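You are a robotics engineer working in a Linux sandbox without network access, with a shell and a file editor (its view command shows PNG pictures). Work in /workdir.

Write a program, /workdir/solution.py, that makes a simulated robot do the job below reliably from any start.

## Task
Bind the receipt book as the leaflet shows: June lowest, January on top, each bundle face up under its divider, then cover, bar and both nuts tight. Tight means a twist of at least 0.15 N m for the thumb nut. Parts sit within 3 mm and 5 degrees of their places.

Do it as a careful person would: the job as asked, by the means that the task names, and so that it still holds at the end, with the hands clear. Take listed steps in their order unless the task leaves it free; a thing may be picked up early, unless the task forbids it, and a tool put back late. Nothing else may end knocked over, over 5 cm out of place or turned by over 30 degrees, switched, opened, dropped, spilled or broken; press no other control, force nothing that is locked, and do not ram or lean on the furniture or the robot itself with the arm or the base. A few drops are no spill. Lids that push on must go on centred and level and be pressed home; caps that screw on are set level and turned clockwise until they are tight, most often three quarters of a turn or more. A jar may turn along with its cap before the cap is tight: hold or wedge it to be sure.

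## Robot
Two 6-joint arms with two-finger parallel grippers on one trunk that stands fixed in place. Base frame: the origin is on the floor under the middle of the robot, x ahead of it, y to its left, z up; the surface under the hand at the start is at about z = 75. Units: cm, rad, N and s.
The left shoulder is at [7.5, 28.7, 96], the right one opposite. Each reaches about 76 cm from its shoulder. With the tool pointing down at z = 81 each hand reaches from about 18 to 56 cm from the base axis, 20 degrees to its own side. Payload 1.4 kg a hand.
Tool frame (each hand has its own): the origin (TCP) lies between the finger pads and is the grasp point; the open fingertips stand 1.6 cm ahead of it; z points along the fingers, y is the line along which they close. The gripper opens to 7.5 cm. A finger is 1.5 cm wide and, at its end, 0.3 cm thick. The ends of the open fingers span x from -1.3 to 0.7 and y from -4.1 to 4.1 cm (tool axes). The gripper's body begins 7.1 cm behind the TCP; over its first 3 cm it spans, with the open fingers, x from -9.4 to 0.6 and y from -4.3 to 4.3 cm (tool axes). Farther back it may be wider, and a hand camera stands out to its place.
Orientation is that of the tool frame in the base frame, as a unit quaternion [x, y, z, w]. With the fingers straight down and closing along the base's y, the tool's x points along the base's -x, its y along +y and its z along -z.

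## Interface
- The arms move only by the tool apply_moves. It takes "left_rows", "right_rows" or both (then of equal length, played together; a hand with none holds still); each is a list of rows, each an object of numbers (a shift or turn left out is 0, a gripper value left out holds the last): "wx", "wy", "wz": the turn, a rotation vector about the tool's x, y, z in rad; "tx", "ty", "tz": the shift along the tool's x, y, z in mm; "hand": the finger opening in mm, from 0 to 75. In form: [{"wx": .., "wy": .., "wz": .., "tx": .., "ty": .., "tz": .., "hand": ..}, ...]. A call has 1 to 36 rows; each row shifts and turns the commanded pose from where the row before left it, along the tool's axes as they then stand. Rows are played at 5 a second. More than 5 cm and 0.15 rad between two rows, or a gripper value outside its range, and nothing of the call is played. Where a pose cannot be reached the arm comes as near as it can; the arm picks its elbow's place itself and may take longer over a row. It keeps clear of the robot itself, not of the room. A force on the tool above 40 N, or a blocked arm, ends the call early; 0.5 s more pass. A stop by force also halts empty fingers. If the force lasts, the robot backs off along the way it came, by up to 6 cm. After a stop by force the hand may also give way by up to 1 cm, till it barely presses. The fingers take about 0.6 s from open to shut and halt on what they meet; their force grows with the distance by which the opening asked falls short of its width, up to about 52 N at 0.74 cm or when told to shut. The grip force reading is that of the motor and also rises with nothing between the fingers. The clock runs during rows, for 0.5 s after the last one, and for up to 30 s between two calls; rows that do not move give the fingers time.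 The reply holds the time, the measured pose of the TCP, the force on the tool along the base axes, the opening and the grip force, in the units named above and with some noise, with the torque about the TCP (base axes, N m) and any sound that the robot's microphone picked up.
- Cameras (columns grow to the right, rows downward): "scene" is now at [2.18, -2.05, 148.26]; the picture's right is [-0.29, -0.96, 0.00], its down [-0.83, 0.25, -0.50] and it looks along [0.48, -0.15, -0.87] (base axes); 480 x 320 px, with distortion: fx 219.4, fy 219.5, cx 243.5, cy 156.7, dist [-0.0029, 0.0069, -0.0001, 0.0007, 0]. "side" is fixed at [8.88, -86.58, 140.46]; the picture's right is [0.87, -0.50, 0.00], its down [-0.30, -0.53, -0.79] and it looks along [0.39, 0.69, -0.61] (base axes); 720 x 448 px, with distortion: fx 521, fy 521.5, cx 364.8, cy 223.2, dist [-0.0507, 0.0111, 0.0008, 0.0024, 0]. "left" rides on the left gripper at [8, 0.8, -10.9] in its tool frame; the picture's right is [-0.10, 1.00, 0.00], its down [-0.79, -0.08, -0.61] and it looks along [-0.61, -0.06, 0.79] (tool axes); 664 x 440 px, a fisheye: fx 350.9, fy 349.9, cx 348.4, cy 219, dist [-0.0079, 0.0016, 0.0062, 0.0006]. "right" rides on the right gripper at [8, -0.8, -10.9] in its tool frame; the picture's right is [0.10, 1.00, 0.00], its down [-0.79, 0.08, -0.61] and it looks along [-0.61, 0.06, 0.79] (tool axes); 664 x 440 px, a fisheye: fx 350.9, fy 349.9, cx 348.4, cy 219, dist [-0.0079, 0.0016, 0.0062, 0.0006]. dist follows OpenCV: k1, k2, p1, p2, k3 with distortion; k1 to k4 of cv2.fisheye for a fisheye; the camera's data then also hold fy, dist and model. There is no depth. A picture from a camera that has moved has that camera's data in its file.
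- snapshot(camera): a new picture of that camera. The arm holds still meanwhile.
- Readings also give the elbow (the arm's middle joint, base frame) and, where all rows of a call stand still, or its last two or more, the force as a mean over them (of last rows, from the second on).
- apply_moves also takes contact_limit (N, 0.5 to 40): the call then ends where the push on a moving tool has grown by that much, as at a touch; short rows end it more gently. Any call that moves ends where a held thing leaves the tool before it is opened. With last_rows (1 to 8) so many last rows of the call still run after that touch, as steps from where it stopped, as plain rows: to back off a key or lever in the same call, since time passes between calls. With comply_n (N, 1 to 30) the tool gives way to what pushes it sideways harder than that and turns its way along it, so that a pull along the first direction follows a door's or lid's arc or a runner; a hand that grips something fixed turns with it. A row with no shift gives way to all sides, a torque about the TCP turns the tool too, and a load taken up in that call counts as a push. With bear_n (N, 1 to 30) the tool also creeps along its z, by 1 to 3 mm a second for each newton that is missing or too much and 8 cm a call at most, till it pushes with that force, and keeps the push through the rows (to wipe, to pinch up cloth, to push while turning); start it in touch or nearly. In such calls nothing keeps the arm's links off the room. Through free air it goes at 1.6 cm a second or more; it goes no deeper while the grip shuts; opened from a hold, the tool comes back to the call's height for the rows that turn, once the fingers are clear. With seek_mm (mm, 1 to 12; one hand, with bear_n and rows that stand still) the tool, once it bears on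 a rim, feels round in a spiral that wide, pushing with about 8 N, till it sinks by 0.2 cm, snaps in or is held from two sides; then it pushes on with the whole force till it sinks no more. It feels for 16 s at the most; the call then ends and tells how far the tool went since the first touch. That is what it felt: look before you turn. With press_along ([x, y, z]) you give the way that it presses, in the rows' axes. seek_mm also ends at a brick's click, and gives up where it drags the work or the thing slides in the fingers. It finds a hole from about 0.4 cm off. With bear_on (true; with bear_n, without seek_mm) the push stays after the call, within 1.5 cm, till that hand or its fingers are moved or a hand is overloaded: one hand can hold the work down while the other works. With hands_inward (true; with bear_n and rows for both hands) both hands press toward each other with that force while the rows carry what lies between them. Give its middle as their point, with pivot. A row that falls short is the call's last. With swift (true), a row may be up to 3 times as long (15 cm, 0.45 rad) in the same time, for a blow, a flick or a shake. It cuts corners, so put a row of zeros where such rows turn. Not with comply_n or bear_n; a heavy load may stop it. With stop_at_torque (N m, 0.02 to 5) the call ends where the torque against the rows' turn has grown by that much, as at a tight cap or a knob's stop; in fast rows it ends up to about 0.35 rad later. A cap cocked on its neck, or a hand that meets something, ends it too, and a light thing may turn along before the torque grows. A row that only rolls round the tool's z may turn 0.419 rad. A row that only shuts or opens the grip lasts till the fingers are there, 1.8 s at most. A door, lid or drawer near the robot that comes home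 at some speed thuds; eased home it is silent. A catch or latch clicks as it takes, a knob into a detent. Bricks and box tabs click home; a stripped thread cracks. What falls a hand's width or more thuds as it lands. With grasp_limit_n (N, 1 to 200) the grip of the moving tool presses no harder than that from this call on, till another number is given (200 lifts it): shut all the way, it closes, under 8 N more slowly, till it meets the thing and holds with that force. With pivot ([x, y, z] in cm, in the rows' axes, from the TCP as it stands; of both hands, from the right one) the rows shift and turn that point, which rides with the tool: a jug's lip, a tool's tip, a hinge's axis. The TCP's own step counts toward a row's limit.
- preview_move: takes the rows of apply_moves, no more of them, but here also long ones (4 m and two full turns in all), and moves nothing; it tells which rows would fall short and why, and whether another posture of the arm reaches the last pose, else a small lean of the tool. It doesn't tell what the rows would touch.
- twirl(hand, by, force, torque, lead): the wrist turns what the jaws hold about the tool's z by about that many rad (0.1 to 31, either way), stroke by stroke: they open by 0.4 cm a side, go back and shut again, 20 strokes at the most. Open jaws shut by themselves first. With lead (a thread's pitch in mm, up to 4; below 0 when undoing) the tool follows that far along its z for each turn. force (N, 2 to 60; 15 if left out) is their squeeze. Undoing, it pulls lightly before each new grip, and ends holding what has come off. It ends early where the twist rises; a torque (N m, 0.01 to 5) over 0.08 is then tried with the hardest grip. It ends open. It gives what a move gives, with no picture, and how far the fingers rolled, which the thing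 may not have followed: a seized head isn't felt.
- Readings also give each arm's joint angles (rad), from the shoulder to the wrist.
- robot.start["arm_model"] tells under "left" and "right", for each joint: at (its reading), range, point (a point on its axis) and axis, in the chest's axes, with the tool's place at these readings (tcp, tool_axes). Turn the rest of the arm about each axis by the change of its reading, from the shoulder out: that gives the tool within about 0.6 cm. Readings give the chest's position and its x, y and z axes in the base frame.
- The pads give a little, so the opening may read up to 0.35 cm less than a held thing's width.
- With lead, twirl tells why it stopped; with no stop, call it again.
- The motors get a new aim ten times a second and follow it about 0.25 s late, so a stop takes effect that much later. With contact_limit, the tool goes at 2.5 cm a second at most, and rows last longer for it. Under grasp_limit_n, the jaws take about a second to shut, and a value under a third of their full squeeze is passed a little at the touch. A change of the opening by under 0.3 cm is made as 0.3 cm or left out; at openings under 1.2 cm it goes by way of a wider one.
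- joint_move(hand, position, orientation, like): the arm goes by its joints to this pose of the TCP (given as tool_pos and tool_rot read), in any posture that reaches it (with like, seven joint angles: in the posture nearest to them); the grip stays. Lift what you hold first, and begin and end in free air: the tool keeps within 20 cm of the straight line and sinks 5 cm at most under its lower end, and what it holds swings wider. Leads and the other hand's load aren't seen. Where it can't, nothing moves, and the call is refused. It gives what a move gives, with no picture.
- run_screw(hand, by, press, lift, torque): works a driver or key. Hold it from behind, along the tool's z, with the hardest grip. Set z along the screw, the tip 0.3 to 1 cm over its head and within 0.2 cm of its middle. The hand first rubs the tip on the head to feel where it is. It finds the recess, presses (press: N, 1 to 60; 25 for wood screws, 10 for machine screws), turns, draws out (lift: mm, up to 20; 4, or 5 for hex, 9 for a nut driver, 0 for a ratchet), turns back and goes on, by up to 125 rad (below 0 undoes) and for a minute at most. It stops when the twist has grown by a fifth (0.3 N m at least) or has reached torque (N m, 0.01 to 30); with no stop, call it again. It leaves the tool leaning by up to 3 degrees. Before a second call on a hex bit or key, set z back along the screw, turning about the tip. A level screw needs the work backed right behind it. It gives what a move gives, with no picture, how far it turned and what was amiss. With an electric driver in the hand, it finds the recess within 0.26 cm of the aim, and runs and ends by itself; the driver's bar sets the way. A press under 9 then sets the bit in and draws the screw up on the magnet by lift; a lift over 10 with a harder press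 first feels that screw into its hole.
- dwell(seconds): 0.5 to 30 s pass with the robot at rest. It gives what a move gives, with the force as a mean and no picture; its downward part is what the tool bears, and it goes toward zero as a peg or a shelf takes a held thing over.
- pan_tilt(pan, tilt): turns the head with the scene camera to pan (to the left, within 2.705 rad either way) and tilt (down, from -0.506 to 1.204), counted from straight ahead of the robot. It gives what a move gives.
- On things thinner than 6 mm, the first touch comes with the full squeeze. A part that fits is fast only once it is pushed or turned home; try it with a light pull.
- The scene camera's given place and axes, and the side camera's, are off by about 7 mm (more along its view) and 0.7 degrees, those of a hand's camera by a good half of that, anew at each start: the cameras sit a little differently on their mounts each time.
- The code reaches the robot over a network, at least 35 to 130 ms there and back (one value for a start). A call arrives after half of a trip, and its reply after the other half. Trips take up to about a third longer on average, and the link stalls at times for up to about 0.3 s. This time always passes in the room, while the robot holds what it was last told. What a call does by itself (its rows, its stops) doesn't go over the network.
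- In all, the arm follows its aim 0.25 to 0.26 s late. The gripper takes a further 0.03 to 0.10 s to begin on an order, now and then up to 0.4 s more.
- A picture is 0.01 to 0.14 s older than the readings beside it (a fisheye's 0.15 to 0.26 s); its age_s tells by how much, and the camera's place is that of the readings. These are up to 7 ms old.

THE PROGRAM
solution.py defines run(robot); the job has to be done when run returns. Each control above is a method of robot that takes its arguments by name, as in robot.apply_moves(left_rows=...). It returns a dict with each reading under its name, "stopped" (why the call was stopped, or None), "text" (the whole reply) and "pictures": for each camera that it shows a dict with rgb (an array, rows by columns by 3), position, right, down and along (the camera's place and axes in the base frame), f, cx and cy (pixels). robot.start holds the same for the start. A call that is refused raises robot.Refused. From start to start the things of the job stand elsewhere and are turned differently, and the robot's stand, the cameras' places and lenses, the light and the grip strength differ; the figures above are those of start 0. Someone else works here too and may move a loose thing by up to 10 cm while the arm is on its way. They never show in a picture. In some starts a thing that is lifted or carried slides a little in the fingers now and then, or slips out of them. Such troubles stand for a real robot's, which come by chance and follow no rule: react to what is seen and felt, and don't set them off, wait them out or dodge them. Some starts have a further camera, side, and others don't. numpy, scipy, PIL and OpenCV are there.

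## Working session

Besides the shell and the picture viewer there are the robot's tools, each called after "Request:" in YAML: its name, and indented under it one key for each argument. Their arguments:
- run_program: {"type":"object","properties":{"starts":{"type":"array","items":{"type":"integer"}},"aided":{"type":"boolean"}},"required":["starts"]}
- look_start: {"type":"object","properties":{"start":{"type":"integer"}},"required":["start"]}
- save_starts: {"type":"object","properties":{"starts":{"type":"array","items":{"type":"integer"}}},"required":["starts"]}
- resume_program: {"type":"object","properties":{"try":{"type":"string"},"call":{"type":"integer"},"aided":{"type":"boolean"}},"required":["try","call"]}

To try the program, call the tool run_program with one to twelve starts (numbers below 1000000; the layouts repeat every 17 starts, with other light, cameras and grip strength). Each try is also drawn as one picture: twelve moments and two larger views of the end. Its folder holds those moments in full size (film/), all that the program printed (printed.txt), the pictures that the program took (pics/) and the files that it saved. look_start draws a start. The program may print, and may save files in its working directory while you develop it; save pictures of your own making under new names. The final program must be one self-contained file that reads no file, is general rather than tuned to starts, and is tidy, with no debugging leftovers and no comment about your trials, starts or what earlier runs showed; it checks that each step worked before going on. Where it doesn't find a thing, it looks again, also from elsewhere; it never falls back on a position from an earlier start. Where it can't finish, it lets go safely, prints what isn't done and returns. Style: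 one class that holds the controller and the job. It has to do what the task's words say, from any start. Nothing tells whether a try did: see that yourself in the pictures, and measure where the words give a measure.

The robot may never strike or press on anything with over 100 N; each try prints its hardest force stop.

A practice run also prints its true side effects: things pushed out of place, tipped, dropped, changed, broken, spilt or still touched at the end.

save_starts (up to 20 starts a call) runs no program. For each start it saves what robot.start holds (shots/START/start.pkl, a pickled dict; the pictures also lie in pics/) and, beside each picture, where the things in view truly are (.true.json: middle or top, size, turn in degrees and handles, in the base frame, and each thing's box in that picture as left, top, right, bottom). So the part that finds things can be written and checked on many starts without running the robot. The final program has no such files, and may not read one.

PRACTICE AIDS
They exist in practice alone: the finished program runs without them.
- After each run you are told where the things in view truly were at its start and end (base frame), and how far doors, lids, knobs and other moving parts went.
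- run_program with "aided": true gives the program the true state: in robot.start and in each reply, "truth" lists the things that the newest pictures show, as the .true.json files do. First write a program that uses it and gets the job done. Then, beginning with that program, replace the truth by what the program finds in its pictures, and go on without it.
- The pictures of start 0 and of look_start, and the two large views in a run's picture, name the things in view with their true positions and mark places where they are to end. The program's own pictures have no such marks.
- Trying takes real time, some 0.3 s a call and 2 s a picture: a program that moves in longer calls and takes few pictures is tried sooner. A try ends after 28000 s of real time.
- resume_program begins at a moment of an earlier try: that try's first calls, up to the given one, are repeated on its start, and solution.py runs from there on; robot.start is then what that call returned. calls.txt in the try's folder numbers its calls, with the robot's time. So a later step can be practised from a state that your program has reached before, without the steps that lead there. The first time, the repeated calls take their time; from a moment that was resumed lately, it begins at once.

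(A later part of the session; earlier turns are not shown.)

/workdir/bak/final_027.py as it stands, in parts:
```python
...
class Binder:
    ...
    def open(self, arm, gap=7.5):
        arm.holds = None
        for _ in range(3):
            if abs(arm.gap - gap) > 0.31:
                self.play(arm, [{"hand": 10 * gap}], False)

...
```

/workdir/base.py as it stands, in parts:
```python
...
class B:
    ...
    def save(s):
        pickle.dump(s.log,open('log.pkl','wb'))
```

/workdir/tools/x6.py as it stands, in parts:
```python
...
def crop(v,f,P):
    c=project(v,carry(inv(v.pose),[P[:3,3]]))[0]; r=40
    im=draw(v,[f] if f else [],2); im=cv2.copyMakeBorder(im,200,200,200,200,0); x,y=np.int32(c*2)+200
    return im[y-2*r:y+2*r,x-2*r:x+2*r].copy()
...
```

Request:
run_program:
  starts: [112,113,114,115,116,117,118,119,120,121,122,123]

```text
start 112: the program ran to its end; ended at 1690 s after 965 calls; force stops 0; side effects: none; picture: runs/027_start112/film.png
truly, at the start (base frame, cm): posted back board middle [40.5, -7.0, 79.7], turned -90.0 degrees; purple receipt bundle middle [27.3, 14.7, 77.1], turned -89.0 degrees; purple divider middle [44.6, -28.3, 76.8], turned -90.0 degrees; blue receipt bundle middle [43.8, 6.5, 77.1], turned -89.0 degrees; blue divider middle [28.2, -19.9, 76.8], turned -90.0 degrees; green receipt bundle middle [27.2, 23.1, 77.1], turned -89.0 degrees; green divider middle [44.6, -36.7, 76.8], turned -90.0 degrees; yellow receipt bundle middle [43.6, 23.3, 77.1], turned -89.0 degrees; yellow divider middle [28.2, -36.7, 76.8], turned -90.0 degrees; orange receipt bundle middle [27.4, 6.3, 77.1], turned -89.0 degrees; orange divider middle [44.6, -19.9, 76.8], turned -90.0 degrees; pink receipt bundle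 middle [43.7, 14.9, 77.1], turned -89.0 degrees; pink divider middle [28.2, -28.3, 76.8], turned -90.0 degrees; book cover middle [45.2, -45.1, 76.9], turned -90.0 degrees; press bar middle [28.8, -45.1, 76.9], turned -90.0 degrees; thumb nut middle [30.3, 31.5, 76.6], turned -89.0 degrees
truly, at the end (base frame, cm): posted back board middle [40.2, -7.4, 79.7], turned -95.0 degrees; purple receipt bundle middle [40.6, -7.5, 76.2], turned -95.0 degrees; purple divider middle [40.0, -7.4, 76.8], turned -95.0 degrees; blue receipt bundle middle [40.8, -7.3, 77.3], turned -94.0 degrees; blue divider middle [40.1, -7.4, 77.8], turned -94.0 degrees; green receipt bundle middle [40.7, -7.4, 78.4], turned -95.0 degrees; green divider middle [40.0, -7.4, 78.9], turned -95.0 degrees; yellow receipt bundle middle [40.6, -7.5, 79.4], turned -95.0 degrees; yellow divider middle [40.1, -7.4, 79.9], turned -94.0 degrees; orange receipt bundle middle [40.8, -7.4, 80.4], turned -94.0 degrees; orange divider middle [40.0, -7.4, 81.0], turned -94.0 degrees; pink receipt bundle middle [40.7, -7.4, 81.5], turned -95.0 degrees; pink divider middle [40.1, -7.4, 82.1], turned -95.0 degrees; book cover middle [40.7, -7.4, 82.4], turned -94.0 degrees; press bar middle [40.9, -5.6, 82.8], turned -94.0 degrees; thumb nut middle [36.9, -5.3, 83.8], turned 139.0 degrees
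Starting over with the near nut: the left hand was stopped: stopped in row 9 (left hand): the held thing left the tool; the commanded pose is now the measured one.

start 113: the program ran to its end; ended at 1631 s after 958 calls; force stops 0; side effects: none; picture: runs/027_start113/film.png
truly, at the start (base frame, cm): posted back board middle [40.5, -12.0, 79.7], turned -90.0 degrees; purple receipt bundle middle [28.8, 9.3, 77.1], turned -90.0 degrees; purple divider middle [44.6, -33.3, 76.8], turned -90.0 degrees; blue receipt bundle middle [45.2, 0.9, 77.1], turned -90.0 degrees; blue divider middle [28.2, -24.9, 76.8], turned -90.0 degrees; green receipt bundle middle [28.8, 17.7, 77.1], turned -90.0 degrees; green divider middle [44.6, -41.7, 76.8], turned -90.0 degrees; yellow receipt bundle middle [45.2, 17.7, 77.1], turned -90.0 degrees; yellow divider middle [28.2, -41.7, 76.8], turned -90.0 degrees; orange receipt bundle middle [28.8, 0.9, 77.1], turned -90.0 degrees; orange divider middle [44.6, -24.9, 76.8], turned -90.0 degrees; pink receipt bundle middle [45.2, 9.3, 77.1], turned -90.0 degrees; pink divider middle [28.2, -33.3, 76.8], turned -90.0 degrees; book cover middle [45.2, -50.1, 76.9], turned -90.0 degrees; press bar middle [28.8, -50.1, 76.9], turned -90.0 degrees; thumb nut middle [32.0, 26.1, 76.6], turned -90.0 degrees
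truly, at the end (base frame, cm): posted back board middle [40.2, -12.1, 79.7], turned -93.0 degrees; purple receipt bundle middle [40.7, -12.2, 76.2], turned -93.0 degrees; purple divider middle [40.0, -12.1, 76.8], turned -93.0 degrees; blue receipt bundle middle [40.7, -12.2, 77.3], turned -93.0 degrees; blue divider middle [40.2, -12.1, 77.8], turned -93.0 degrees; green receipt bundle middle [40.7, -12.1, 78.3], turned -93.0 degrees; green divider middle [40.2, -12.2, 78.9], turned -93.0 degrees; yellow receipt bundle middle [40.7, -12.1, 79.4], turned -93.0 degrees; yellow divider middle [40.1, -12.2, 79.9], turned -93.0 degrees; orange receipt bundle middle [40.7, -12.1, 80.5], turned -93.0 degrees; orange divider middle [40.0, -12.1, 81.0], turned -93.0 degrees; pink receipt bundle middle [40.8, -12.1, 81.6], turned -93.0 degrees; pink divider middle [40.2, -12.1, 82.1], turned -92.0 degrees; book cover middle [40.7, -12.2, 82.4], turned -92.0 degrees; press bar middle [40.7, -10.3, 82.8], turned -93.0 degrees; thumb nut middle [36.8, -10.1, 83.8], turned -96.0 degrees

start 114: the program ran to its end; ended at 1674 s after 969 calls; force stops 0; side effects: none; picture: runs/027_start114/film.png
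truly, at the start (base frame, cm): posted back board middle [45.5, -7.0, 79.7], turned -90.0 degrees; purple receipt bundle middle [34.4, 13.9, 77.1], turned -86.0 degrees; purple divider middle [49.6, -28.3, 76.8], turned -90.0 degrees; blue receipt bundle middle [51.4, 6.8, 77.1], turned -86.0 degrees; blue divider middle [33.2, -19.9, 76.8], turned -90.0 degrees; green receipt bundle middle [33.7, 22.3, 77.1], turned -86.0 degrees; green divider middle [49.6, -36.7, 76.8], turned -90.0 degrees; yellow receipt bundle middle [50.1, 23.6, 77.1], turned -86.0 degrees; yellow divider middle [33.2, -36.7, 76.8], turned -90.0 degrees; orange receipt bundle middle [35.0, 5.6, 77.1], turned -86.0 degrees; orange divider middle [49.6, -19.9, 76.8], turned -90.0 degrees; pink receipt bundle middle [50.7, 15.2, 77.1], turned -86.0 degrees; pink divider middle [33.2, -28.3, 76.8], turned -90.0 degrees; book cover middle [50.2, -45.1, 76.9], turned -90.0 degrees; press bar middle [33.8, -45.1, 76.9], turned -90.0 degrees; thumb nut middle [56.4, 31.5, 76.6], turned 101.0 degrees
truly, at the end (base frame, cm): posted back board middle [45.3, -7.1, 79.7], turned -93.0 degrees; purple receipt bundle middle [45.7, -7.2, 76.2], turned -92.0 degrees; purple divider middle [45.2, -7.2, 76.8], turned -93.0 degrees; blue receipt bundle middle [45.7, -7.1, 77.3], turned -92.0 degrees; blue divider middle [45.2, -7.1, 77.8], turned -92.0 degrees; green receipt bundle middle [45.8, -7.2, 78.4], turned -92.0 degrees; green divider middle [45.2, -7.1, 78.9], turned -93.0 degrees; yellow receipt bundle middle [45.8, -7.1, 79.4], turned -93.0 degrees; yellow divider middle [45.1, -7.1, 79.9], turned -93.0 degrees; orange receipt bundle middle [45.8, -7.1, 80.4], turned -93.0 degrees; orange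 divider middle [45.1, -7.1, 81.0], turned -93.0 degrees; pink receipt bundle middle [45.8, -7.1, 81.5], turned -93.0 degrees; pink divider middle [45.2, -7.1, 82.1], turned -92.0 degrees; book cover middle [45.8, -7.1, 82.4], turned -92.0 degrees; press bar middle [45.9, -5.3, 82.8], turned -93.0 degrees; thumb nut middle [49.8, -5.5, 83.8], turned 1.0 degrees

start 115: the program ran to its end; ended at 1603 s after 888 calls; force stops 0; side effects: none; picture: runs/027_start115/film.png
truly, at the start (base frame, cm): posted back board middle [45.5, -2.0, 79.7], turned -90.0 degrees; purple receipt bundle middle [34.9, 19.3, 77.1], turned -91.0 degrees; purple divider middle [49.6, -23.3, 76.8], turned -90.0 degrees; blue receipt bundle middle [51.2, 10.7, 77.1], turned -91.0 degrees; blue divider middle [33.2, -14.9, 76.8], turned -90.0 degrees; green receipt bundle middle [35.0, 27.7, 77.1], turned -91.0 degrees; green divider middle [49.6, -31.7, 76.8], turned -90.0 degrees; yellow receipt bundle middle [51.4, 27.5, 77.1], turned -91.0 degrees; yellow divider middle [33.2, -31.7, 76.8], turned -90.0 degrees; orange receipt bundle middle [34.8, 10.9, 77.1], turned -91.0 degrees; orange divider middle [49.6, -14.9, 76.8], turned -90.0 degrees; pink receipt bundle middle [51.3, 19.1, 77.1], turned -91.0 degrees; pink divider middle [33.2, -23.3, 76.8], turned -90.0 degrees; book cover middle [50.2, -40.1, 76.9], turned -90.0 degrees; press bar middle [33.8, -40.1, 76.9], turned -90.0 degrees; thumb nut middle [57.3, 35.3, 76.6], turned 128.0 degrees
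truly, at the end (base frame, cm): posted back board middle [45.3, -2.1, 79.7], turned -94.0 degrees; purple receipt bundle middle [45.8, -2.1, 76.2], turned -93.0 degrees; purple divider middle [45.3, -2.1, 76.8], turned -93.0 degrees; blue receipt bundle middle [45.8, -2.2, 77.3], turned -93.0 degrees; blue divider middle [45.3, -2.0, 77.8], turned -93.0 degrees; green receipt bundle middle [45.7, -2.1, 78.3], turned -94.0 degrees; green divider middle [45.1, -2.1, 78.9], turned -93.0 degrees; yellow receipt bundle middle [45.7, -2.2, 79.4], turned -94.0 degrees; yellow divider middle [45.2, -2.1, 79.9], turned -94.0 degrees; orange receipt bundle middle [45.9, -2.1, 80.5], turned -93.0 degrees; orange divider middle [45.3, -2.1, 81.0], turned -93.0 degrees; pink receipt bundle middle [45.9, -2.2, 81.5], turned -93.0 degrees; pink divider middle [45.3, -2.1, 82.1], turned -93.0 degrees; book cover middle [45.8, -2.2, 82.4], turned -94.0 degrees; press bar middle [45.9, -0.2, 82.8], turned -94.0 degrees; thumb nut middle [41.9, 0.0, 83.8], turned -12.0 degrees

start 116: the program ran to its end; ended at 1552 s after 878 calls; force stops 0; side effects: none; picture: runs/027_start116/film.png
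truly, at the start (base frame, cm): posted back board middle [45.5, -2.0, 79.7], turned -90.0 degrees; purple receipt bundle middle [32.5, 19.6, 77.1], turned -93.0 degrees; purple divider middle [49.6, -23.3, 76.8], turned -90.0 degrees; blue receipt bundle middle [48.4, 10.3, 77.1], turned -93.0 degrees; blue divider middle [33.2, -14.9, 76.8], turned -90.0 degrees; green receipt bundle middle [32.9, 28.0, 77.1], turned -93.0 degrees; green divider middle [49.6, -31.7, 76.8], turned -90.0 degrees; yellow receipt bundle middle [49.3, 27.1, 77.1], turned -93.0 degrees; yellow divider middle [33.2, -31.7, 76.8], turned -90.0 degrees; orange receipt bundle middle [32.0, 11.2, 77.1], turned -93.0 degrees; orange divider middle [49.6, -14.9, 76.8], turned -90.0 degrees; pink receipt bundle middle [48.8, 18.7, 77.1], turned -93.0 degrees; pink divider middle [33.2, -23.3, 76.8], turned -90.0 degrees; book cover middle [50.2, -40.1, 76.9], turned -90.0 degrees; press bar middle [33.8, -40.1, 76.9], turned -90.0 degrees; thumb nut middle [36.6, 36.2, 76.6], turned -93.0 degrees
truly, at the end (base frame, cm): posted back board middle [45.3, -1.7, 79.7], turned -91.0 degrees; purple receipt bundle middle [45.9, -1.8, 76.2], turned -91.0 degrees; purple divider middle [45.3, -1.6, 76.8], turned -91.0 degrees; blue receipt bundle middle [45.9, -1.7, 77.3], turned -91.0 degrees; blue divider middle [45.2, -1.6, 77.8], turned -91.0 degrees; green receipt bundle middle [45.9, -1.7, 78.3], turned -91.0 degrees; green divider middle [45.2, -1.6, 78.9], turned -91.0 degrees; yellow receipt bundle middle [45.8, -1.7, 79.4], turned -92.0 degrees; yellow divider middle [45.2, -1.7, 79.9], turned -91.0 degrees; orange receipt bundle middle [45.8, -1.8, 80.5], turned -91.0 degrees; orange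 divider middle [45.2, -1.6, 81.0], turned -91.0 degrees; pink receipt bundle middle [45.8, -1.8, 81.6], turned -92.0 degrees; pink divider middle [45.1, -1.6, 82.1], turned -92.0 degrees; book cover middle [45.7, -1.7, 82.4], turned -92.0 degrees; press bar middle [45.8, 0.2, 82.8], turned -91.0 degrees; thumb nut middle [49.8, 0.0, 83.8], turned -107.0 degrees

start 117: the program ran to its end; ended at 1593 s after 941 calls; force stops 0; side effects: none; picture: runs/027_start117/film.png
truly, at the start (base frame, cm): posted back board middle [40.5, -12.0, 79.7], turned -90.0 degrees; purple receipt bundle middle [28.3, 8.2, 77.1], turned -90.0 degrees; purple divider middle [44.6, -33.3, 76.8], turned -90.0 degrees; blue receipt bundle middle [44.7, -0.3, 77.1], turned -90.0 degrees; blue divider middle [28.2, -24.9, 76.8], turned -90.0 degrees; green receipt bundle middle [28.4, 16.6, 77.1], turned -90.0 degrees; green divider middle [44.6, -41.7, 76.8], turned -90.0 degrees; yellow receipt bundle middle [44.8, 16.5, 77.1], turned -90.0 degrees; yellow divider middle [28.2, -41.7, 76.8], turned -90.0 degrees; orange receipt bundle middle [28.3, -0.2, 77.1], turned -90.0 degrees; orange divider middle [44.6, -24.9, 76.8], turned -90.0 degrees; pink receipt bundle middle [44.7, 8.1, 77.1], turned -90.0 degrees; pink divider middle [28.2, -33.3, 76.8], turned -90.0 degrees; book cover middle [45.2, -50.1, 76.9], turned -90.0 degrees; press bar middle [28.8, -50.1, 76.9], turned -90.0 degrees; thumb nut middle [31.6, 25.0, 76.6], turned -90.0 degrees
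truly, at the end (base frame, cm): posted back board middle [40.0, -12.5, 79.7], turned -96.0 degrees; purple receipt bundle middle [40.5, -12.6, 76.2], turned -96.0 degrees; purple divider middle [40.0, -12.5, 76.8], turned -96.0 degrees; blue receipt bundle middle [40.6, -12.5, 77.3], turned -96.0 degrees; blue divider middle [39.9, -12.4, 77.8], turned -96.0 degrees; green receipt bundle middle [40.5, -12.6, 78.3], turned -96.0 degrees; green divider middle [39.9, -12.5, 78.9], turned -96.0 degrees; yellow receipt bundle middle [40.5, -12.6, 79.4], turned -97.0 degrees; yellow divider middle [39.8, -12.6, 79.9], turned -97.0 degrees; orange receipt bundle middle [40.5, -12.5, 80.5], turned -97.0 degrees; orange divider middle [39.8, -12.5, 81.0], turned -97.0 degrees; pink receipt bundle middle [40.5, -12.5, 81.6], turned -97.0 degrees; pink divider middle [39.9, -12.5, 82.1], turned -97.0 degrees; book cover middle [40.5, -12.5, 82.4], turned -97.0 degrees; press bar middle [40.6, -10.7, 82.8], turned -97.0 degrees; thumb nut middle [36.7, -10.3, 83.8], turned -121.0 degrees
Starting over with the far nut: the far nut does not sit right in the fingers.

start 118: the program ran to its end; ended at 1606 s after 915 calls; force stops 0; side effects: none; picture: runs/027_start118/film.png
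truly, at the start (base frame, cm): posted back board middle [45.5, 3.0, 79.7], turned -90.0 degrees; purple receipt bundle middle [33.5, 23.4, 77.1], turned -88.0 degrees; purple divider middle [49.6, -18.3, 76.8], turned -90.0 degrees; blue receipt bundle middle [50.2, 15.6, 77.1], turned -88.0 degrees; blue divider middle [33.2, -9.9, 76.8], turned -90.0 degrees; green receipt bundle middle [33.2, 31.8, 77.1], turned -88.0 degrees; green divider middle [49.6, -26.7, 76.8], turned -90.0 degrees; yellow receipt bundle middle [49.6, 32.4, 77.1], turned -88.0 degrees; yellow divider middle [33.2, -26.7, 76.8], turned -90.0 degrees; orange receipt bundle middle [33.8, 15.0, 77.1], turned -88.0 degrees; orange divider middle [49.6, -9.9, 76.8], turned -90.0 degrees; pink receipt bundle middle [49.9, 24.0, 77.1], turned -88.0 degrees; pink divider middle [33.2, -18.3, 76.8], turned -90.0 degrees; book cover middle [50.2, -35.1, 76.9], turned -90.0 degrees; press bar middle [33.8, -35.1, 76.9], turned -90.0 degrees; thumb nut middle [36.1, 40.3, 76.6], turned -88.0 degrees
truly, at the end (base frame, cm): posted back board middle [45.5, 2.9, 79.7], turned -92.0 degrees; purple receipt bundle middle [46.1, 2.9, 76.2], turned -91.0 degrees; purple divider middle [45.5, 3.0, 76.8], turned -91.0 degrees; blue receipt bundle middle [46.0, 2.8, 77.3], turned -91.0 degrees; blue divider middle [45.5, 2.9, 77.8], turned -91.0 degrees; green receipt bundle middle [46.1, 2.8, 78.3], turned -91.0 degrees; green divider middle [45.5, 2.9, 78.9], turned -91.0 degrees; yellow receipt bundle middle [46.1, 2.8, 79.4], turned -92.0 degrees; yellow divider middle [45.5, 2.9, 79.9], turned -91.0 degrees; orange receipt bundle middle [46.0, 2.8, 80.4], turned -91.0 degrees; orange divider middle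 [45.4, 2.9, 81.0], turned -91.0 degrees; pink receipt bundle middle [46.1, 2.9, 81.5], turned -91.0 degrees; pink divider middle [45.3, 2.9, 82.1], turned -91.0 degrees; book cover middle [46.0, 2.9, 82.4], turned -91.0 degrees; press bar middle [46.1, 4.7, 82.8], turned -91.0 degrees; thumb nut middle [42.1, 4.8, 83.8], turned 140.0 degrees
Starting over with the near nut: the fingers missed the near nut.

start 119: the program ran to its end; ended at 1758 s after 1031 calls; force stops 0; side effects: none; picture: runs/027_start119/film.png
truly, at the start (base frame, cm): posted back board middle [50.5, -12.0, 79.7], turned -90.0 degrees; purple receipt bundle middle [39.2, 9.9, 77.1], turned -93.0 degrees; purple divider middle [54.6, -33.3, 76.8], turned -90.0 degrees; blue receipt bundle middle [55.1, 0.7, 77.1], turned -93.0 degrees; blue divider middle [38.2, -24.9, 76.8], turned -90.0 degrees; green receipt bundle middle [39.6, 18.3, 77.1], turned -93.0 degrees; green divider middle [54.6, -41.7, 76.8], turned -90.0 degrees; yellow receipt bundle middle [56.0, 17.4, 77.1], turned -93.0 degrees; yellow divider middle [38.2, -41.7, 76.8], turned -90.0 degrees; orange receipt bundle middle [38.8, 1.5, 77.1], turned -93.0 degrees; orange divider middle [54.6, -24.9, 76.8], turned -90.0 degrees; pink receipt bundle middle [55.5, 9.1, 77.1], turned -93.0 degrees; pink divider middle [38.2, -33.3, 76.8], turned -90.0 degrees; book cover middle [55.2, -50.1, 76.9], turned -90.0 degrees; press bar middle [38.8, -50.1, 76.9], turned -90.0 degrees; thumb nut middle [43.2, 26.5, 76.6], turned -93.0 degrees
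truly, at the end (base frame, cm): posted back board middle [50.3, -11.8, 79.7], turned -91.0 degrees; purple receipt bundle middle [50.9, -11.7, 76.2], turned -90.0 degrees; purple divider middle [50.1, -11.8, 76.8], turned -91.0 degrees; blue receipt bundle middle [50.9, -11.7, 77.3], turned -91.0 degrees; blue divider middle [50.1, -11.8, 77.8], turned -91.0 degrees; green receipt bundle middle [50.8, -11.7, 78.3], turned -91.0 degrees; green divider middle [50.1, -11.8, 78.9], turned -91.0 degrees; yellow receipt bundle middle [50.9, -11.7, 79.4], turned -91.0 degrees; yellow divider middle [50.2, -11.8, 79.9], turned -91.0 degrees; orange receipt bundle middle [50.8, -11.8, 80.4], turned -90.0 degrees; orange divider middle [50.3, -11.8, 81.0], turned -90.0 degrees; pink receipt bundle middle [50.8, -11.8, 81.5], turned -90.0 degrees; pink divider middle [50.1, -11.8, 82.1], turned -91.0 degrees; book cover middle [50.8, -11.8, 82.4], turned -90.0 degrees; press bar middle [50.8, -10.0, 82.8], turned -91.0 degrees; thumb nut middle [54.8, -10.1, 83.8], turned -152.0 degrees

start 120: the program ran to its end; ended at 1798 s after 1032 calls; force stops 0; side effects: none; picture: runs/027_start120/film.png
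truly, at the start (base frame, cm): posted back board middle [50.5, -17.0, 79.7], turned -90.0 degrees; purple receipt bundle middle [37.7, 3.6, 77.1], turned -91.0 degrees; purple divider middle [54.6, -38.3, 76.8], turned -90.0 degrees; blue receipt bundle middle [53.9, -5.1, 77.1], turned -91.0 degrees; blue divider middle [38.2, -29.9, 76.8], turned -90.0 degrees; green receipt bundle middle [37.8, 12.0, 77.1], turned -91.0 degrees; green divider middle [54.6, -46.7, 76.8], turned -90.0 degrees; yellow receipt bundle middle [54.2, 11.7, 77.1], turned -91.0 degrees; yellow divider middle [38.2, -46.7, 76.8], turned -90.0 degrees; orange receipt bundle middle [37.5, -4.8, 77.1], turned -91.0 degrees; orange divider middle [54.6, -29.9, 76.8], turned -90.0 degrees; pink receipt bundle middle [54.1, 3.3, 77.1], turned -91.0 degrees; pink divider middle [38.2, -38.3, 76.8], turned -90.0 degrees; book cover middle [55.2, -55.1, 76.9], turned -90.0 degrees; press bar middle [38.8, -55.1, 76.9], turned -90.0 degrees; thumb nut middle [41.2, 20.3, 76.6], turned -91.0 degrees
truly, at the end (base frame, cm): posted back board middle [50.2, -16.9, 79.7], turned -92.0 degrees; purple receipt bundle middle [50.6, -16.8, 76.2], turned -92.0 degrees; purple divider middle [50.1, -16.8, 76.8], turned -92.0 degrees; blue receipt bundle middle [50.7, -17.0, 77.3], turned -92.0 degrees; blue divider middle [50.1, -16.9, 77.8], turned -92.0 degrees; green receipt bundle middle [50.8, -16.9, 78.4], turned -92.0 degrees; green divider middle [50.1, -16.9, 78.9], turned -92.0 degrees; yellow receipt bundle middle [50.8, -16.9, 79.4], turned -92.0 degrees; yellow divider middle [50.2, -16.9, 79.9], turned -92.0 degrees; orange receipt bundle middle [50.7, -16.9, 80.4], turned -92.0 degrees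; orange divider middle [50.1, -16.9, 81.0], turned -92.0 degrees; pink receipt bundle middle [50.7, -16.9, 81.5], turned -92.0 degrees; pink divider middle [50.1, -16.9, 82.1], turned -92.0 degrees; book cover middle [50.7, -17.0, 82.4], turned -92.0 degrees; press bar middle [50.8, -15.1, 82.8], turned -92.0 degrees; thumb nut middle [46.8, -14.9, 83.8], turned 52.0 degrees
Starting over with the bar: the right hand was stopped: stopped in row 7 (right hand): the held thing left the tool; the commanded pose is now the measured one.
Starting over with the bar: the right hand was stopped: stopped in row 10 (right hand): the held thing left the tool; the commanded pose is now the measured one.

start 121: the program ran to its end; ended at 1590 s after 928 calls; force stops 0; side effects: none; picture: runs/027_start121/film.png
truly, at the start (base frame, cm): posted back board middle [40.5, -7.0, 79.7], turned -90.0 degrees; purple receipt bundle middle [28.0, 13.9, 77.1], turned -90.0 degrees; purple divider middle [44.6, -28.3, 76.8], turned -90.0 degrees; blue receipt bundle middle [44.4, 5.4, 77.1], turned -90.0 degrees; blue divider middle [28.2, -19.9, 76.8], turned -90.0 degrees; green receipt bundle middle [28.0, 22.3, 77.1], turned -90.0 degrees; green divider middle [44.6, -36.7, 76.8], turned -90.0 degrees; yellow receipt bundle middle [44.4, 22.2, 77.1], turned -90.0 degrees; yellow divider middle [28.2, -36.7, 76.8], turned -90.0 degrees; orange receipt bundle middle [28.0, 5.5, 77.1], turned -90.0 degrees; orange divider middle [44.6, -19.9, 76.8], turned -90.0 degrees; pink receipt bundle middle [44.4, 13.8, 77.1], turned -90.0 degrees; pink divider middle [28.2, -28.3, 76.8], turned -90.0 degrees; book cover middle [45.2, -45.1, 76.9], turned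 -90.0 degrees; press bar middle [28.8, -45.1, 76.9], turned -90.0 degrees; thumb nut middle [31.3, 30.7, 76.6], turned -90.0 degrees
truly, at the end (base frame, cm): posted back board middle [40.3, -7.0, 79.7], turned -91.0 degrees; purple receipt bundle middle [40.8, -7.0, 76.2], turned -91.0 degrees; purple divider middle [40.2, -7.1, 76.8], turned -90.0 degrees; blue receipt bundle middle [40.9, -7.1, 77.3], turned -91.0 degrees; blue divider middle [40.3, -7.1, 77.8], turned -90.0 degrees; green receipt bundle middle [40.9, -7.0, 78.3], turned -90.0 degrees; green divider middle [40.3, -7.1, 78.9], turned -91.0 degrees; yellow receipt bundle middle [40.8, -7.1, 79.4], turned -90.0 degrees; yellow divider middle [40.2, -7.0, 79.9], turned -90.0 degrees; orange receipt bundle middle [40.9, -7.0, 80.4], turned -90.0 degrees; orange divider middle [40.2, -7.1, 81.0], turned -91.0 degrees; pink receipt bundle middle [40.8, -7.1, 81.5], turned -91.0 degrees; pink divider middle [40.2, -7.0, 82.1], turned -91.0 degrees; book cover middle [40.8, -7.1, 82.4], turned -91.0 degrees; press bar middle [40.8, -5.2, 82.8], turned -91.0 degrees; thumb nut middle [36.9, -5.1, 83.8], turned 119.0 degrees

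start 122: the program ran to its end; ended at 1750 s after 1032 calls; force stops 0; side effects: none; picture: runs/027_start122/film.png
truly, at the start (base frame, cm): posted back board middle [45.5, -7.0, 79.7], turned -90.0 degrees; purple receipt bundle middle [33.8, 14.3, 77.1], turned -90.0 degrees; purple divider middle [49.6, -28.3, 76.8], turned -90.0 degrees; blue receipt bundle middle [50.2, 5.9, 77.1], turned -90.0 degrees; blue divider middle [33.2, -19.9, 76.8], turned -90.0 degrees; green receipt bundle middle [33.8, 22.7, 77.1], turned -90.0 degrees; green divider middle [49.6, -36.7, 76.8], turned -90.0 degrees; yellow receipt bundle middle [50.2, 22.7, 77.1], turned -90.0 degrees; yellow divider middle [33.2, -36.7, 76.8], turned -90.0 degrees; orange receipt bundle middle [33.8, 5.9, 77.1], turned -90.0 degrees; orange divider middle [49.6, -19.9, 76.8], turned -90.0 degrees; pink receipt bundle middle [50.2, 14.3, 77.1], turned -90.0 degrees; pink divider middle [33.2, -28.3, 76.8], turned -90.0 degrees; book cover middle [50.2, -45.1, 76.9], turned -90.0 degrees; press bar middle [33.8, -45.1, 76.9], turned -90.0 degrees; thumb nut middle [37.0, 31.1, 76.6], turned -90.0 degrees
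truly, at the end (base frame, cm): posted back board middle [45.4, -7.0, 79.7], turned -92.0 degrees; purple receipt bundle middle [45.9, -7.0, 76.2], turned -92.0 degrees; purple divider middle [45.4, -7.0, 76.8], turned -92.0 degrees; blue receipt bundle middle [46.0, -7.0, 77.3], turned -92.0 degrees; blue divider middle [45.3, -7.1, 77.8], turned -92.0 degrees; green receipt bundle middle [45.9, -7.0, 78.3], turned -92.0 degrees; green divider middle [45.3, -7.1, 78.9], turned -92.0 degrees; yellow receipt bundle middle [45.9, -7.0, 79.4], turned -92.0 degrees; yellow divider middle [45.3, -7.0, 79.9], turned -92.0 degrees; orange receipt bundle middle [45.9, -7.0, 80.5], turned -92.0 degrees; orange divider middle [45.3, -7.0, 81.0], turned -92.0 degrees; pink receipt bundle middle [45.9, -7.0, 81.6], turned -92.0 degrees; pink divider middle [45.3, -7.0, 82.1], turned -92.0 degrees; book cover middle [45.9, -7.0, 82.4], turned -92.0 degrees; press bar middle [45.9, -5.2, 82.8], turned -92.0 degrees; thumb nut middle [42.0, -5.1, 83.8], turned -129.0 degrees
Starting over with the far nut: the far nut does not sit right in the fingers.

start 123: the program ran to its end; ended at 1583 s after 932 calls; force stops 0; side effects: none; picture: runs/027_start123/film.png
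truly, at the start (base frame, cm): posted back board middle [40.5, -7.0, 79.7], turned -90.0 degrees; purple receipt bundle middle [29.6, 13.6, 77.1], turned -89.0 degrees; purple divider middle [44.6, -28.3, 76.8], turned -90.0 degrees; blue receipt bundle middle [46.2, 5.5, 77.1], turned -89.0 degrees; blue divider middle [28.2, -19.9, 76.8], turned -90.0 degrees; green receipt bundle middle [29.5, 22.0, 77.1], turned -89.0 degrees; green divider middle [44.6, -36.7, 76.8], turned -90.0 degrees; yellow receipt bundle middle [45.9, 22.3, 77.1], turned -89.0 degrees; yellow divider middle [28.2, -36.7, 76.8], turned -90.0 degrees; orange receipt bundle middle [29.8, 5.2, 77.1], turned -89.0 degrees; orange divider middle [44.6, -19.9, 76.8], turned -90.0 degrees; pink receipt bundle middle [46.0, 13.9, 77.1], turned -89.0 degrees; pink divider middle [28.2, -28.3, 76.8], turned -90.0 degrees; book cover middle [45.2, -45.1, 76.9], turned -90.0 degrees; press bar middle [28.8, -45.1, 76.9], turned -90.0 degrees; thumb nut middle [32.5, 30.5, 76.6], turned -89.0 degrees
truly, at the end (base frame, cm): posted back board middle [40.2, -7.0, 79.7], turned -92.0 degrees; purple receipt bundle middle [40.6, -7.1, 76.2], turned -92.0 degrees; purple divider middle [40.0, -7.1, 76.8], turned -92.0 degrees; blue receipt bundle middle [40.7, -7.1, 77.3], turned -92.0 degrees; blue divider middle [40.1, -7.0, 77.8], turned -92.0 degrees; green receipt bundle middle [40.7, -7.0, 78.3], turned -92.0 degrees; green divider middle [40.1, -7.0, 78.9], turned -92.0 degrees; yellow receipt bundle middle [40.6, -7.0, 79.4], turned -92.0 degrees; yellow divider middle [40.1, -7.0, 79.9], turned -92.0 degrees; orange receipt bundle middle [40.7, -7.1, 80.4], turned -92.0 degrees; orange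 divider middle [40.1, -7.0, 81.0], turned -92.0 degrees; pink receipt bundle middle [40.7, -7.0, 81.5], turned -92.0 degrees; pink divider middle [40.1, -7.1, 82.1], turned -92.0 degrees; book cover middle [40.7, -7.0, 82.4], turned -92.0 degrees; press bar middle [40.7, -5.2, 82.8], turned -92.0 degrees; thumb nut middle [36.7, -5.1, 83.8], turned 117.0 degrees
```

```bash
cd /workdir; ls runs/027_start117 runs/027_start117/film; python -c "
from PIL import Image
print(Image.open('runs/027_start117/film.png').size)"
```

```text
runs/027_start117:
calls.txt
film
film.png
pics
printed.txt
solution.py

runs/027_start117/film:
00_0s.png
01_38s.png
02_121s.png
03_168s.png
04_262s.png
05_360s.png
06_554s.png
07_769s.png
08_949s.png
09_1125s.png
10_1396s.png
11_1593s.png
(1280, 1000)
```

View /workdir/runs/027_start117/film.png

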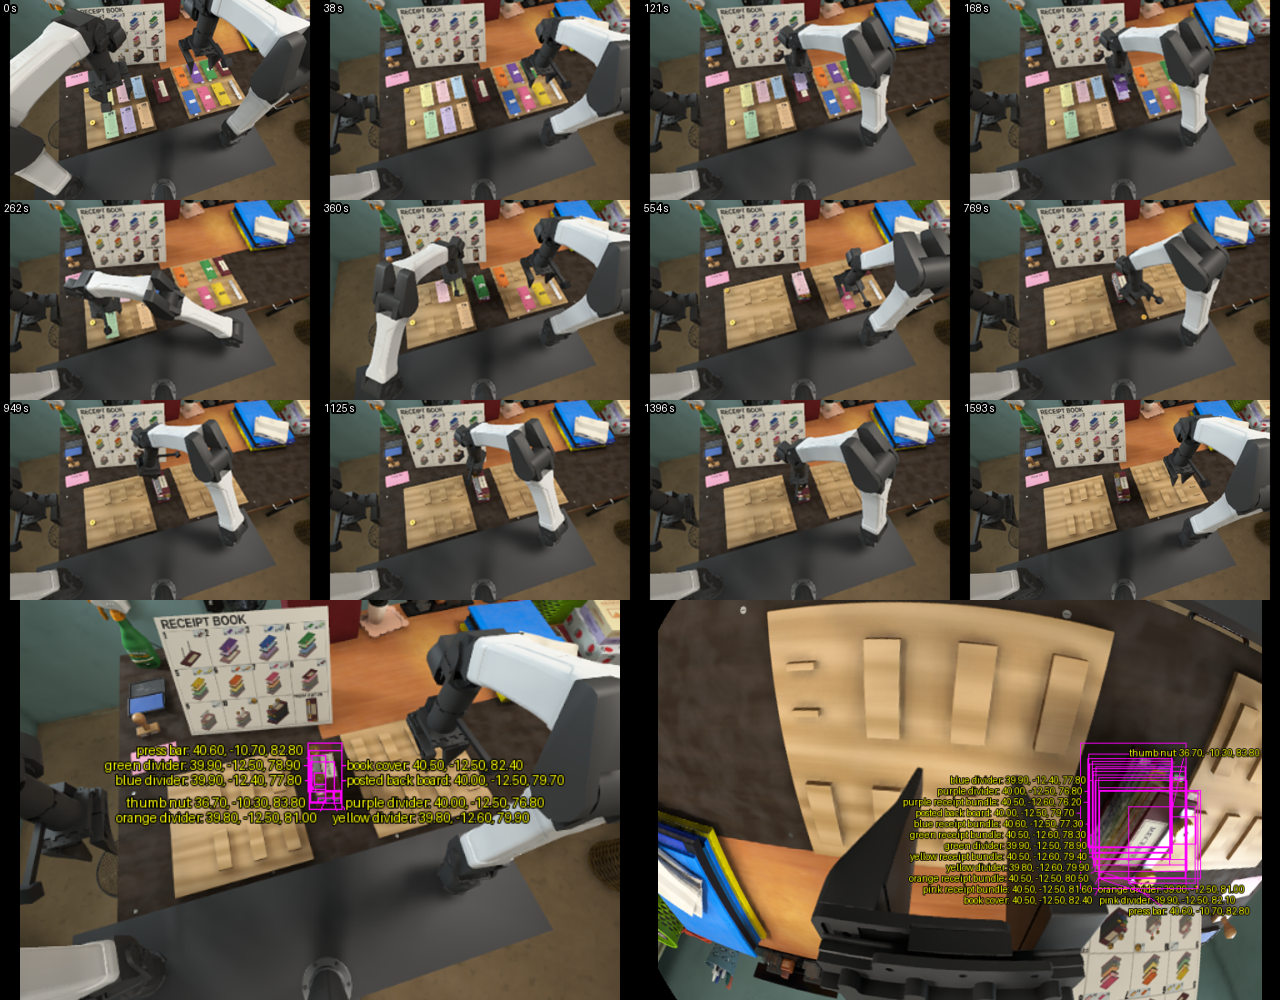

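```bash
cd /workdir; tail -25 runs/027_start117/calls.txt | cut -c1-330; ls runs/027_start117/pics | tail -6; cat tools/mont.py
```

```text
917 1553.1 s apply_moves
918 1556.9 s apply_moves
919 1558.1 s apply_moves
920 1559.2 s apply_moves
921 1560.4 s apply_moves
922 1561.4 s apply_moves
923 1563.5 s apply_moves
924 1564.7 s apply_moves
925 1566.3 s apply_moves
926 1569.5 s apply_moves
927 1570.5 s apply_moves
928 1571.3 s apply_moves
929 1571.4 s snapshot
930 1573.4 s apply_moves
931 1574.2 s apply_moves
932 1574.3 s snapshot
933 1575.5 s apply_moves
934 1577.5 s apply_moves
935 1579.0 s apply_moves
936 1580.7 s apply_moves
937 1581.7 s apply_moves
938 1586.6 s apply_moves
939 1587.8 s apply_moves
940 1589.6 s apply_moves
941 1592.5 s apply_moves
879_right.json
879_right.png
990_right.json
990_right.png
993_right.json
993_right.png
import sys
from PIL import Image, ImageDraw
out=sys.argv[1]; nc=int(sys.argv[2]); sc=float(sys.argv[3]); fs=sys.argv[4:]
ims=[Image.open(f).convert('RGB') for f in fs]
w=int(max(i.width for i in ims)*sc);h=int(max(i.height for i in ims)*sc)
W=Image.new('RGB',(w*nc,h*((len(ims)+nc-1)//nc)))
for k,(i,f) in enumerate(zip(ims,fs)):
    i=i.resize((int(i.width*sc),int(i.height*sc)),Image.LANCZOS); ImageDraw.Draw(i).text((3,3),f.split('/')[-1],fill=(255,255,0))
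    W.paste(i,(w*(k%nc),h*(k//nc)))
W.save(out)
```

```bash
cd /workdir; cat > tools/ends.py <<'E'
import sys,glob,os,json
from PIL import Image, ImageDraw
run=sys.argv[1]
ds=sorted(glob.glob(f'/workdir/runs/{run}_start*'),key=lambda d:int(d.split('start')[-1]))
W=Image.new('RGB',(4*380,((len(ds)+3)//4)*380))
for k,d in enumerate(ds):
    ps=sorted(glob.glob(d+'/pics/*.png'),key=lambda p:int(os.path.basename(p).split('_')[0]))
    i=Image.open(ps[-1]).convert('RGB').crop((160,10,540,390))
    ImageDraw.Draw(i).text((3,3),d.split('_')[-1]+' '+os.path.basename(ps[-1]),fill=(255,255,0))
    W.paste(i,(380*(k%4),380*(k//4)))
W.save('/workdir/v/ends.png')
E
python tools/ends.py 027
```

```text
(no output)
```

View /workdir/v/ends.png

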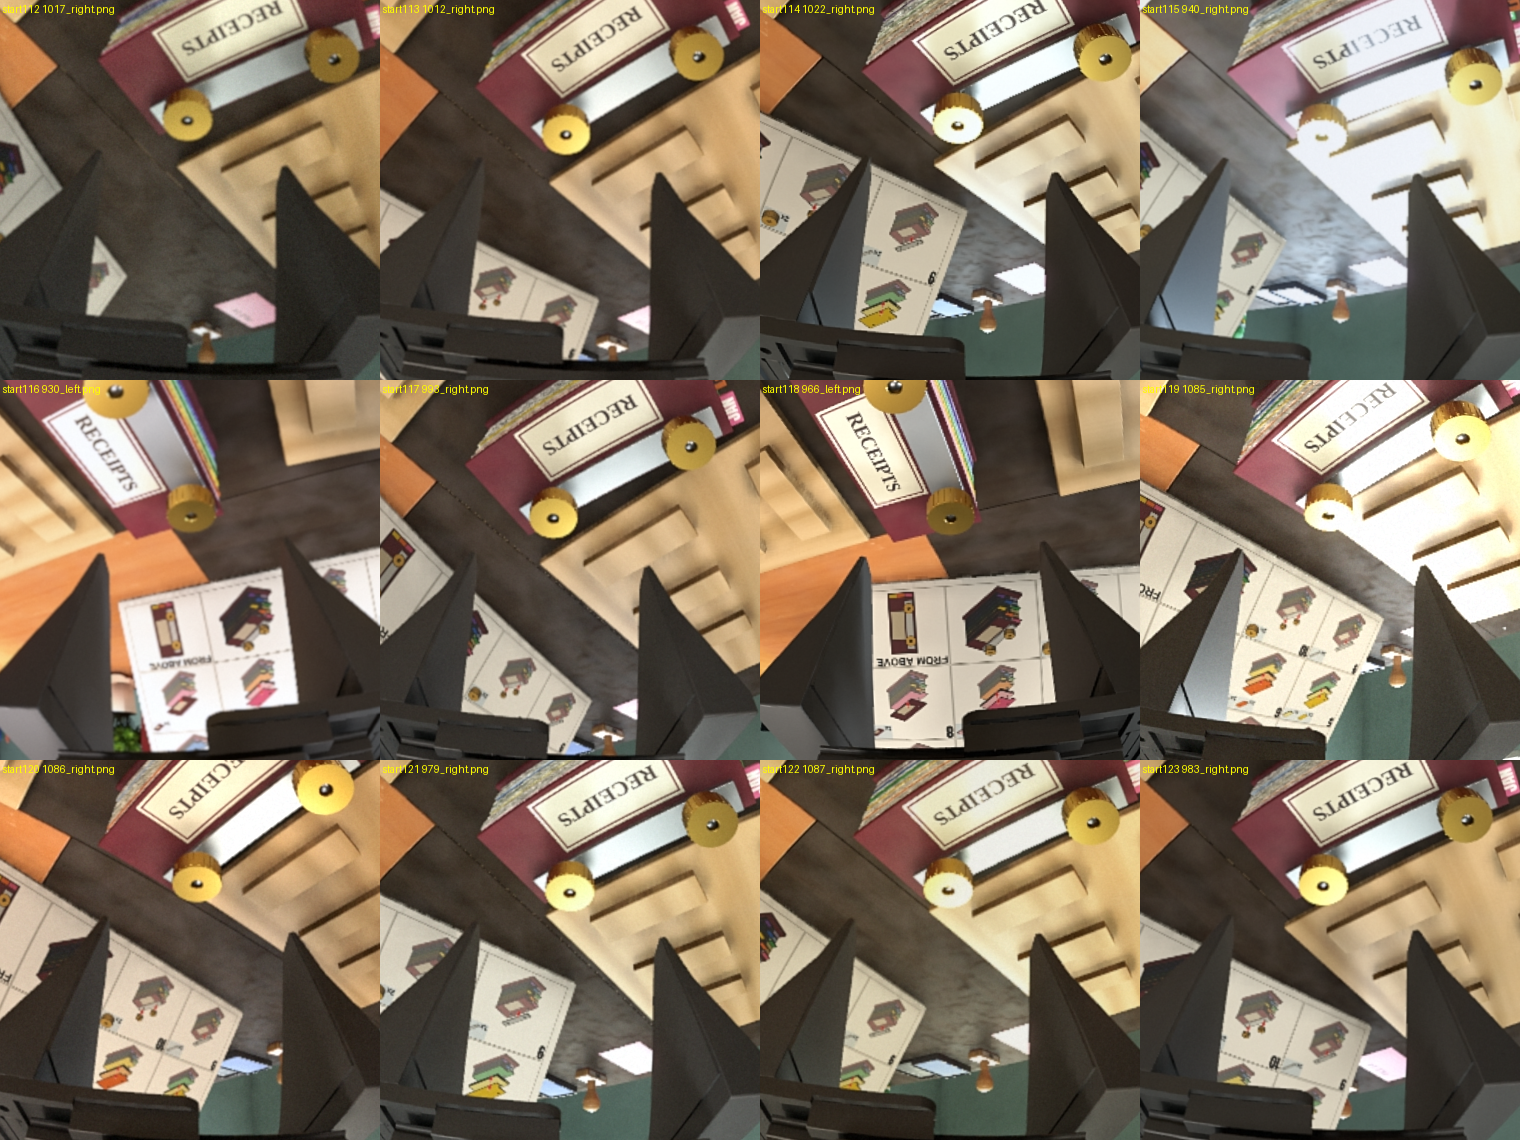

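```bash
cd /workdir; cat tools/fr.py; for s in 117 122 118; do echo == $s; ls runs/027_start$s/pics/*.png | xargs -n1 basename | sort -n | tail -42 | sed 's/.png//' | tr '\n' ' '; echo; done
```

```text
"""offline views for runs of the final build: b=binder(run); v=pic(b,run,n)"""
from ev import *
import json
def pics(run): return sorted((int(os.path.basename(f).split('_')[0]),f) for f in glob.glob('/workdir/runs/%s/pics/*.png'%run) if not os.path.basename(f).startswith('000'))
def pic(b,run,n,gap=7.5):
    f=dict(pics(run))[n]; arm=b.arms['right' in f]; v=make_view(dict(json.load(open(f[:-3]+'json')),rgb=cv2.imread(f)[...,::-1].copy()))
    a=solve_angles(arm,v.pose@inv(arm.mount),None,read_pose,-.01)[0]; arm.angles=a; arm.gap=gap; T=true_pose(arm,a)
    v.arm,v.angles,v.pose,v.tool,v.gap=arm,a,T@camera_mount(arm),T,gap
    return without(v,[carry(T,h) for h in gripper_hulls(gap)]+[PLATE])
def binder(run):
    b=Binder(Record(start=pickle.load(open('/workdir/shots/%s/start.pkl'%run.split('start')[1],'rb')))); f='/workdir/runs/%s/survey.pkl'%run
    if not os.path.exists(f):
        it=iter(pics(run)); b.move=b.open=b.make_room=lambda *a,**k:None; b.look=lambda arm:pic(b,run,next(it)[0])
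        G['LOG']=sys.stdout; G['W']=Record(n=0,t=0,truth={}); G['checkpoint']=lambda *a:None
        b.survey(); pickle.dump((b.arms,b.things),open(f,'wb'))
    b.arms,b.things=pickle.load(open(f,'rb')); return b
if __name__=='__main__':
    from multiprocessing import Pool
    def one(r): binder(r)
    Pool(2).map(one,sys.argv[1:])
== 117
512_right 524_right 540_right 546_right 549_right 553_right 565_right 573_right 580_right 585_left 588_left 591_left 613_right 616_right 619_right 622_right 625_right 628_right 631_right 634_right 637_right 641_right 644_right 656_right 671_right 688_right 691_right 694_right 697_right 700_right 713_right 727_right 730_right 843_left 846_left 849_left 852_left 864_left 876_right 879_right 990_right 993_right 
== 122
559_right 570_right 579_right 586_right 589_right 592_right 604_right 612_right 618_right 621_right 625_right 637_right 648_right 661_right 677_right 684_right 688_left 692_left 695_left 716_right 719_right 732_right 739_right 744_right 751_right 756_right 768_right 784_right 787_right 790_right 803_right 813_right 816_right 933_left 936_left 939_left 942_left 954_left 970_right 973_right 1084_right 1087_right 
== 118
460_left 469_left 476_left 480_right 483_right 495_right 503_right 510_right 513_right 517_right 528_right 536_right 542_right 546_right 549_right 562_right 573_right 585_right 594_right 601_right 605_left 608_left 611_left 614_left 627_left 641_left 644_left 763_left 766_left 769_left 772_left 786_left 789_left 792_left 795_left 798_left 801_left 814_left 828_left 831_left 963_left 966_left 
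```

```bash
cd /workdir; p=runs/027_start117/pics; q=runs/027_start122/pics; r=runs/027_start118/pics; python tools/mont.py v/a.png 4 0.6 $p/644_right.png $p/656_right.png $p/671_right.png $p/694_right.png $q/744_right.png $q/751_right.png $q/756_right.png $q/768_right.png $r/769_left.png $r/772_left.png $r/786_left.png $r/789_left.png $r/792_left.png $r/795_left.png $r/798_left.png $r/801_left.png
```

```text
(no output)
```

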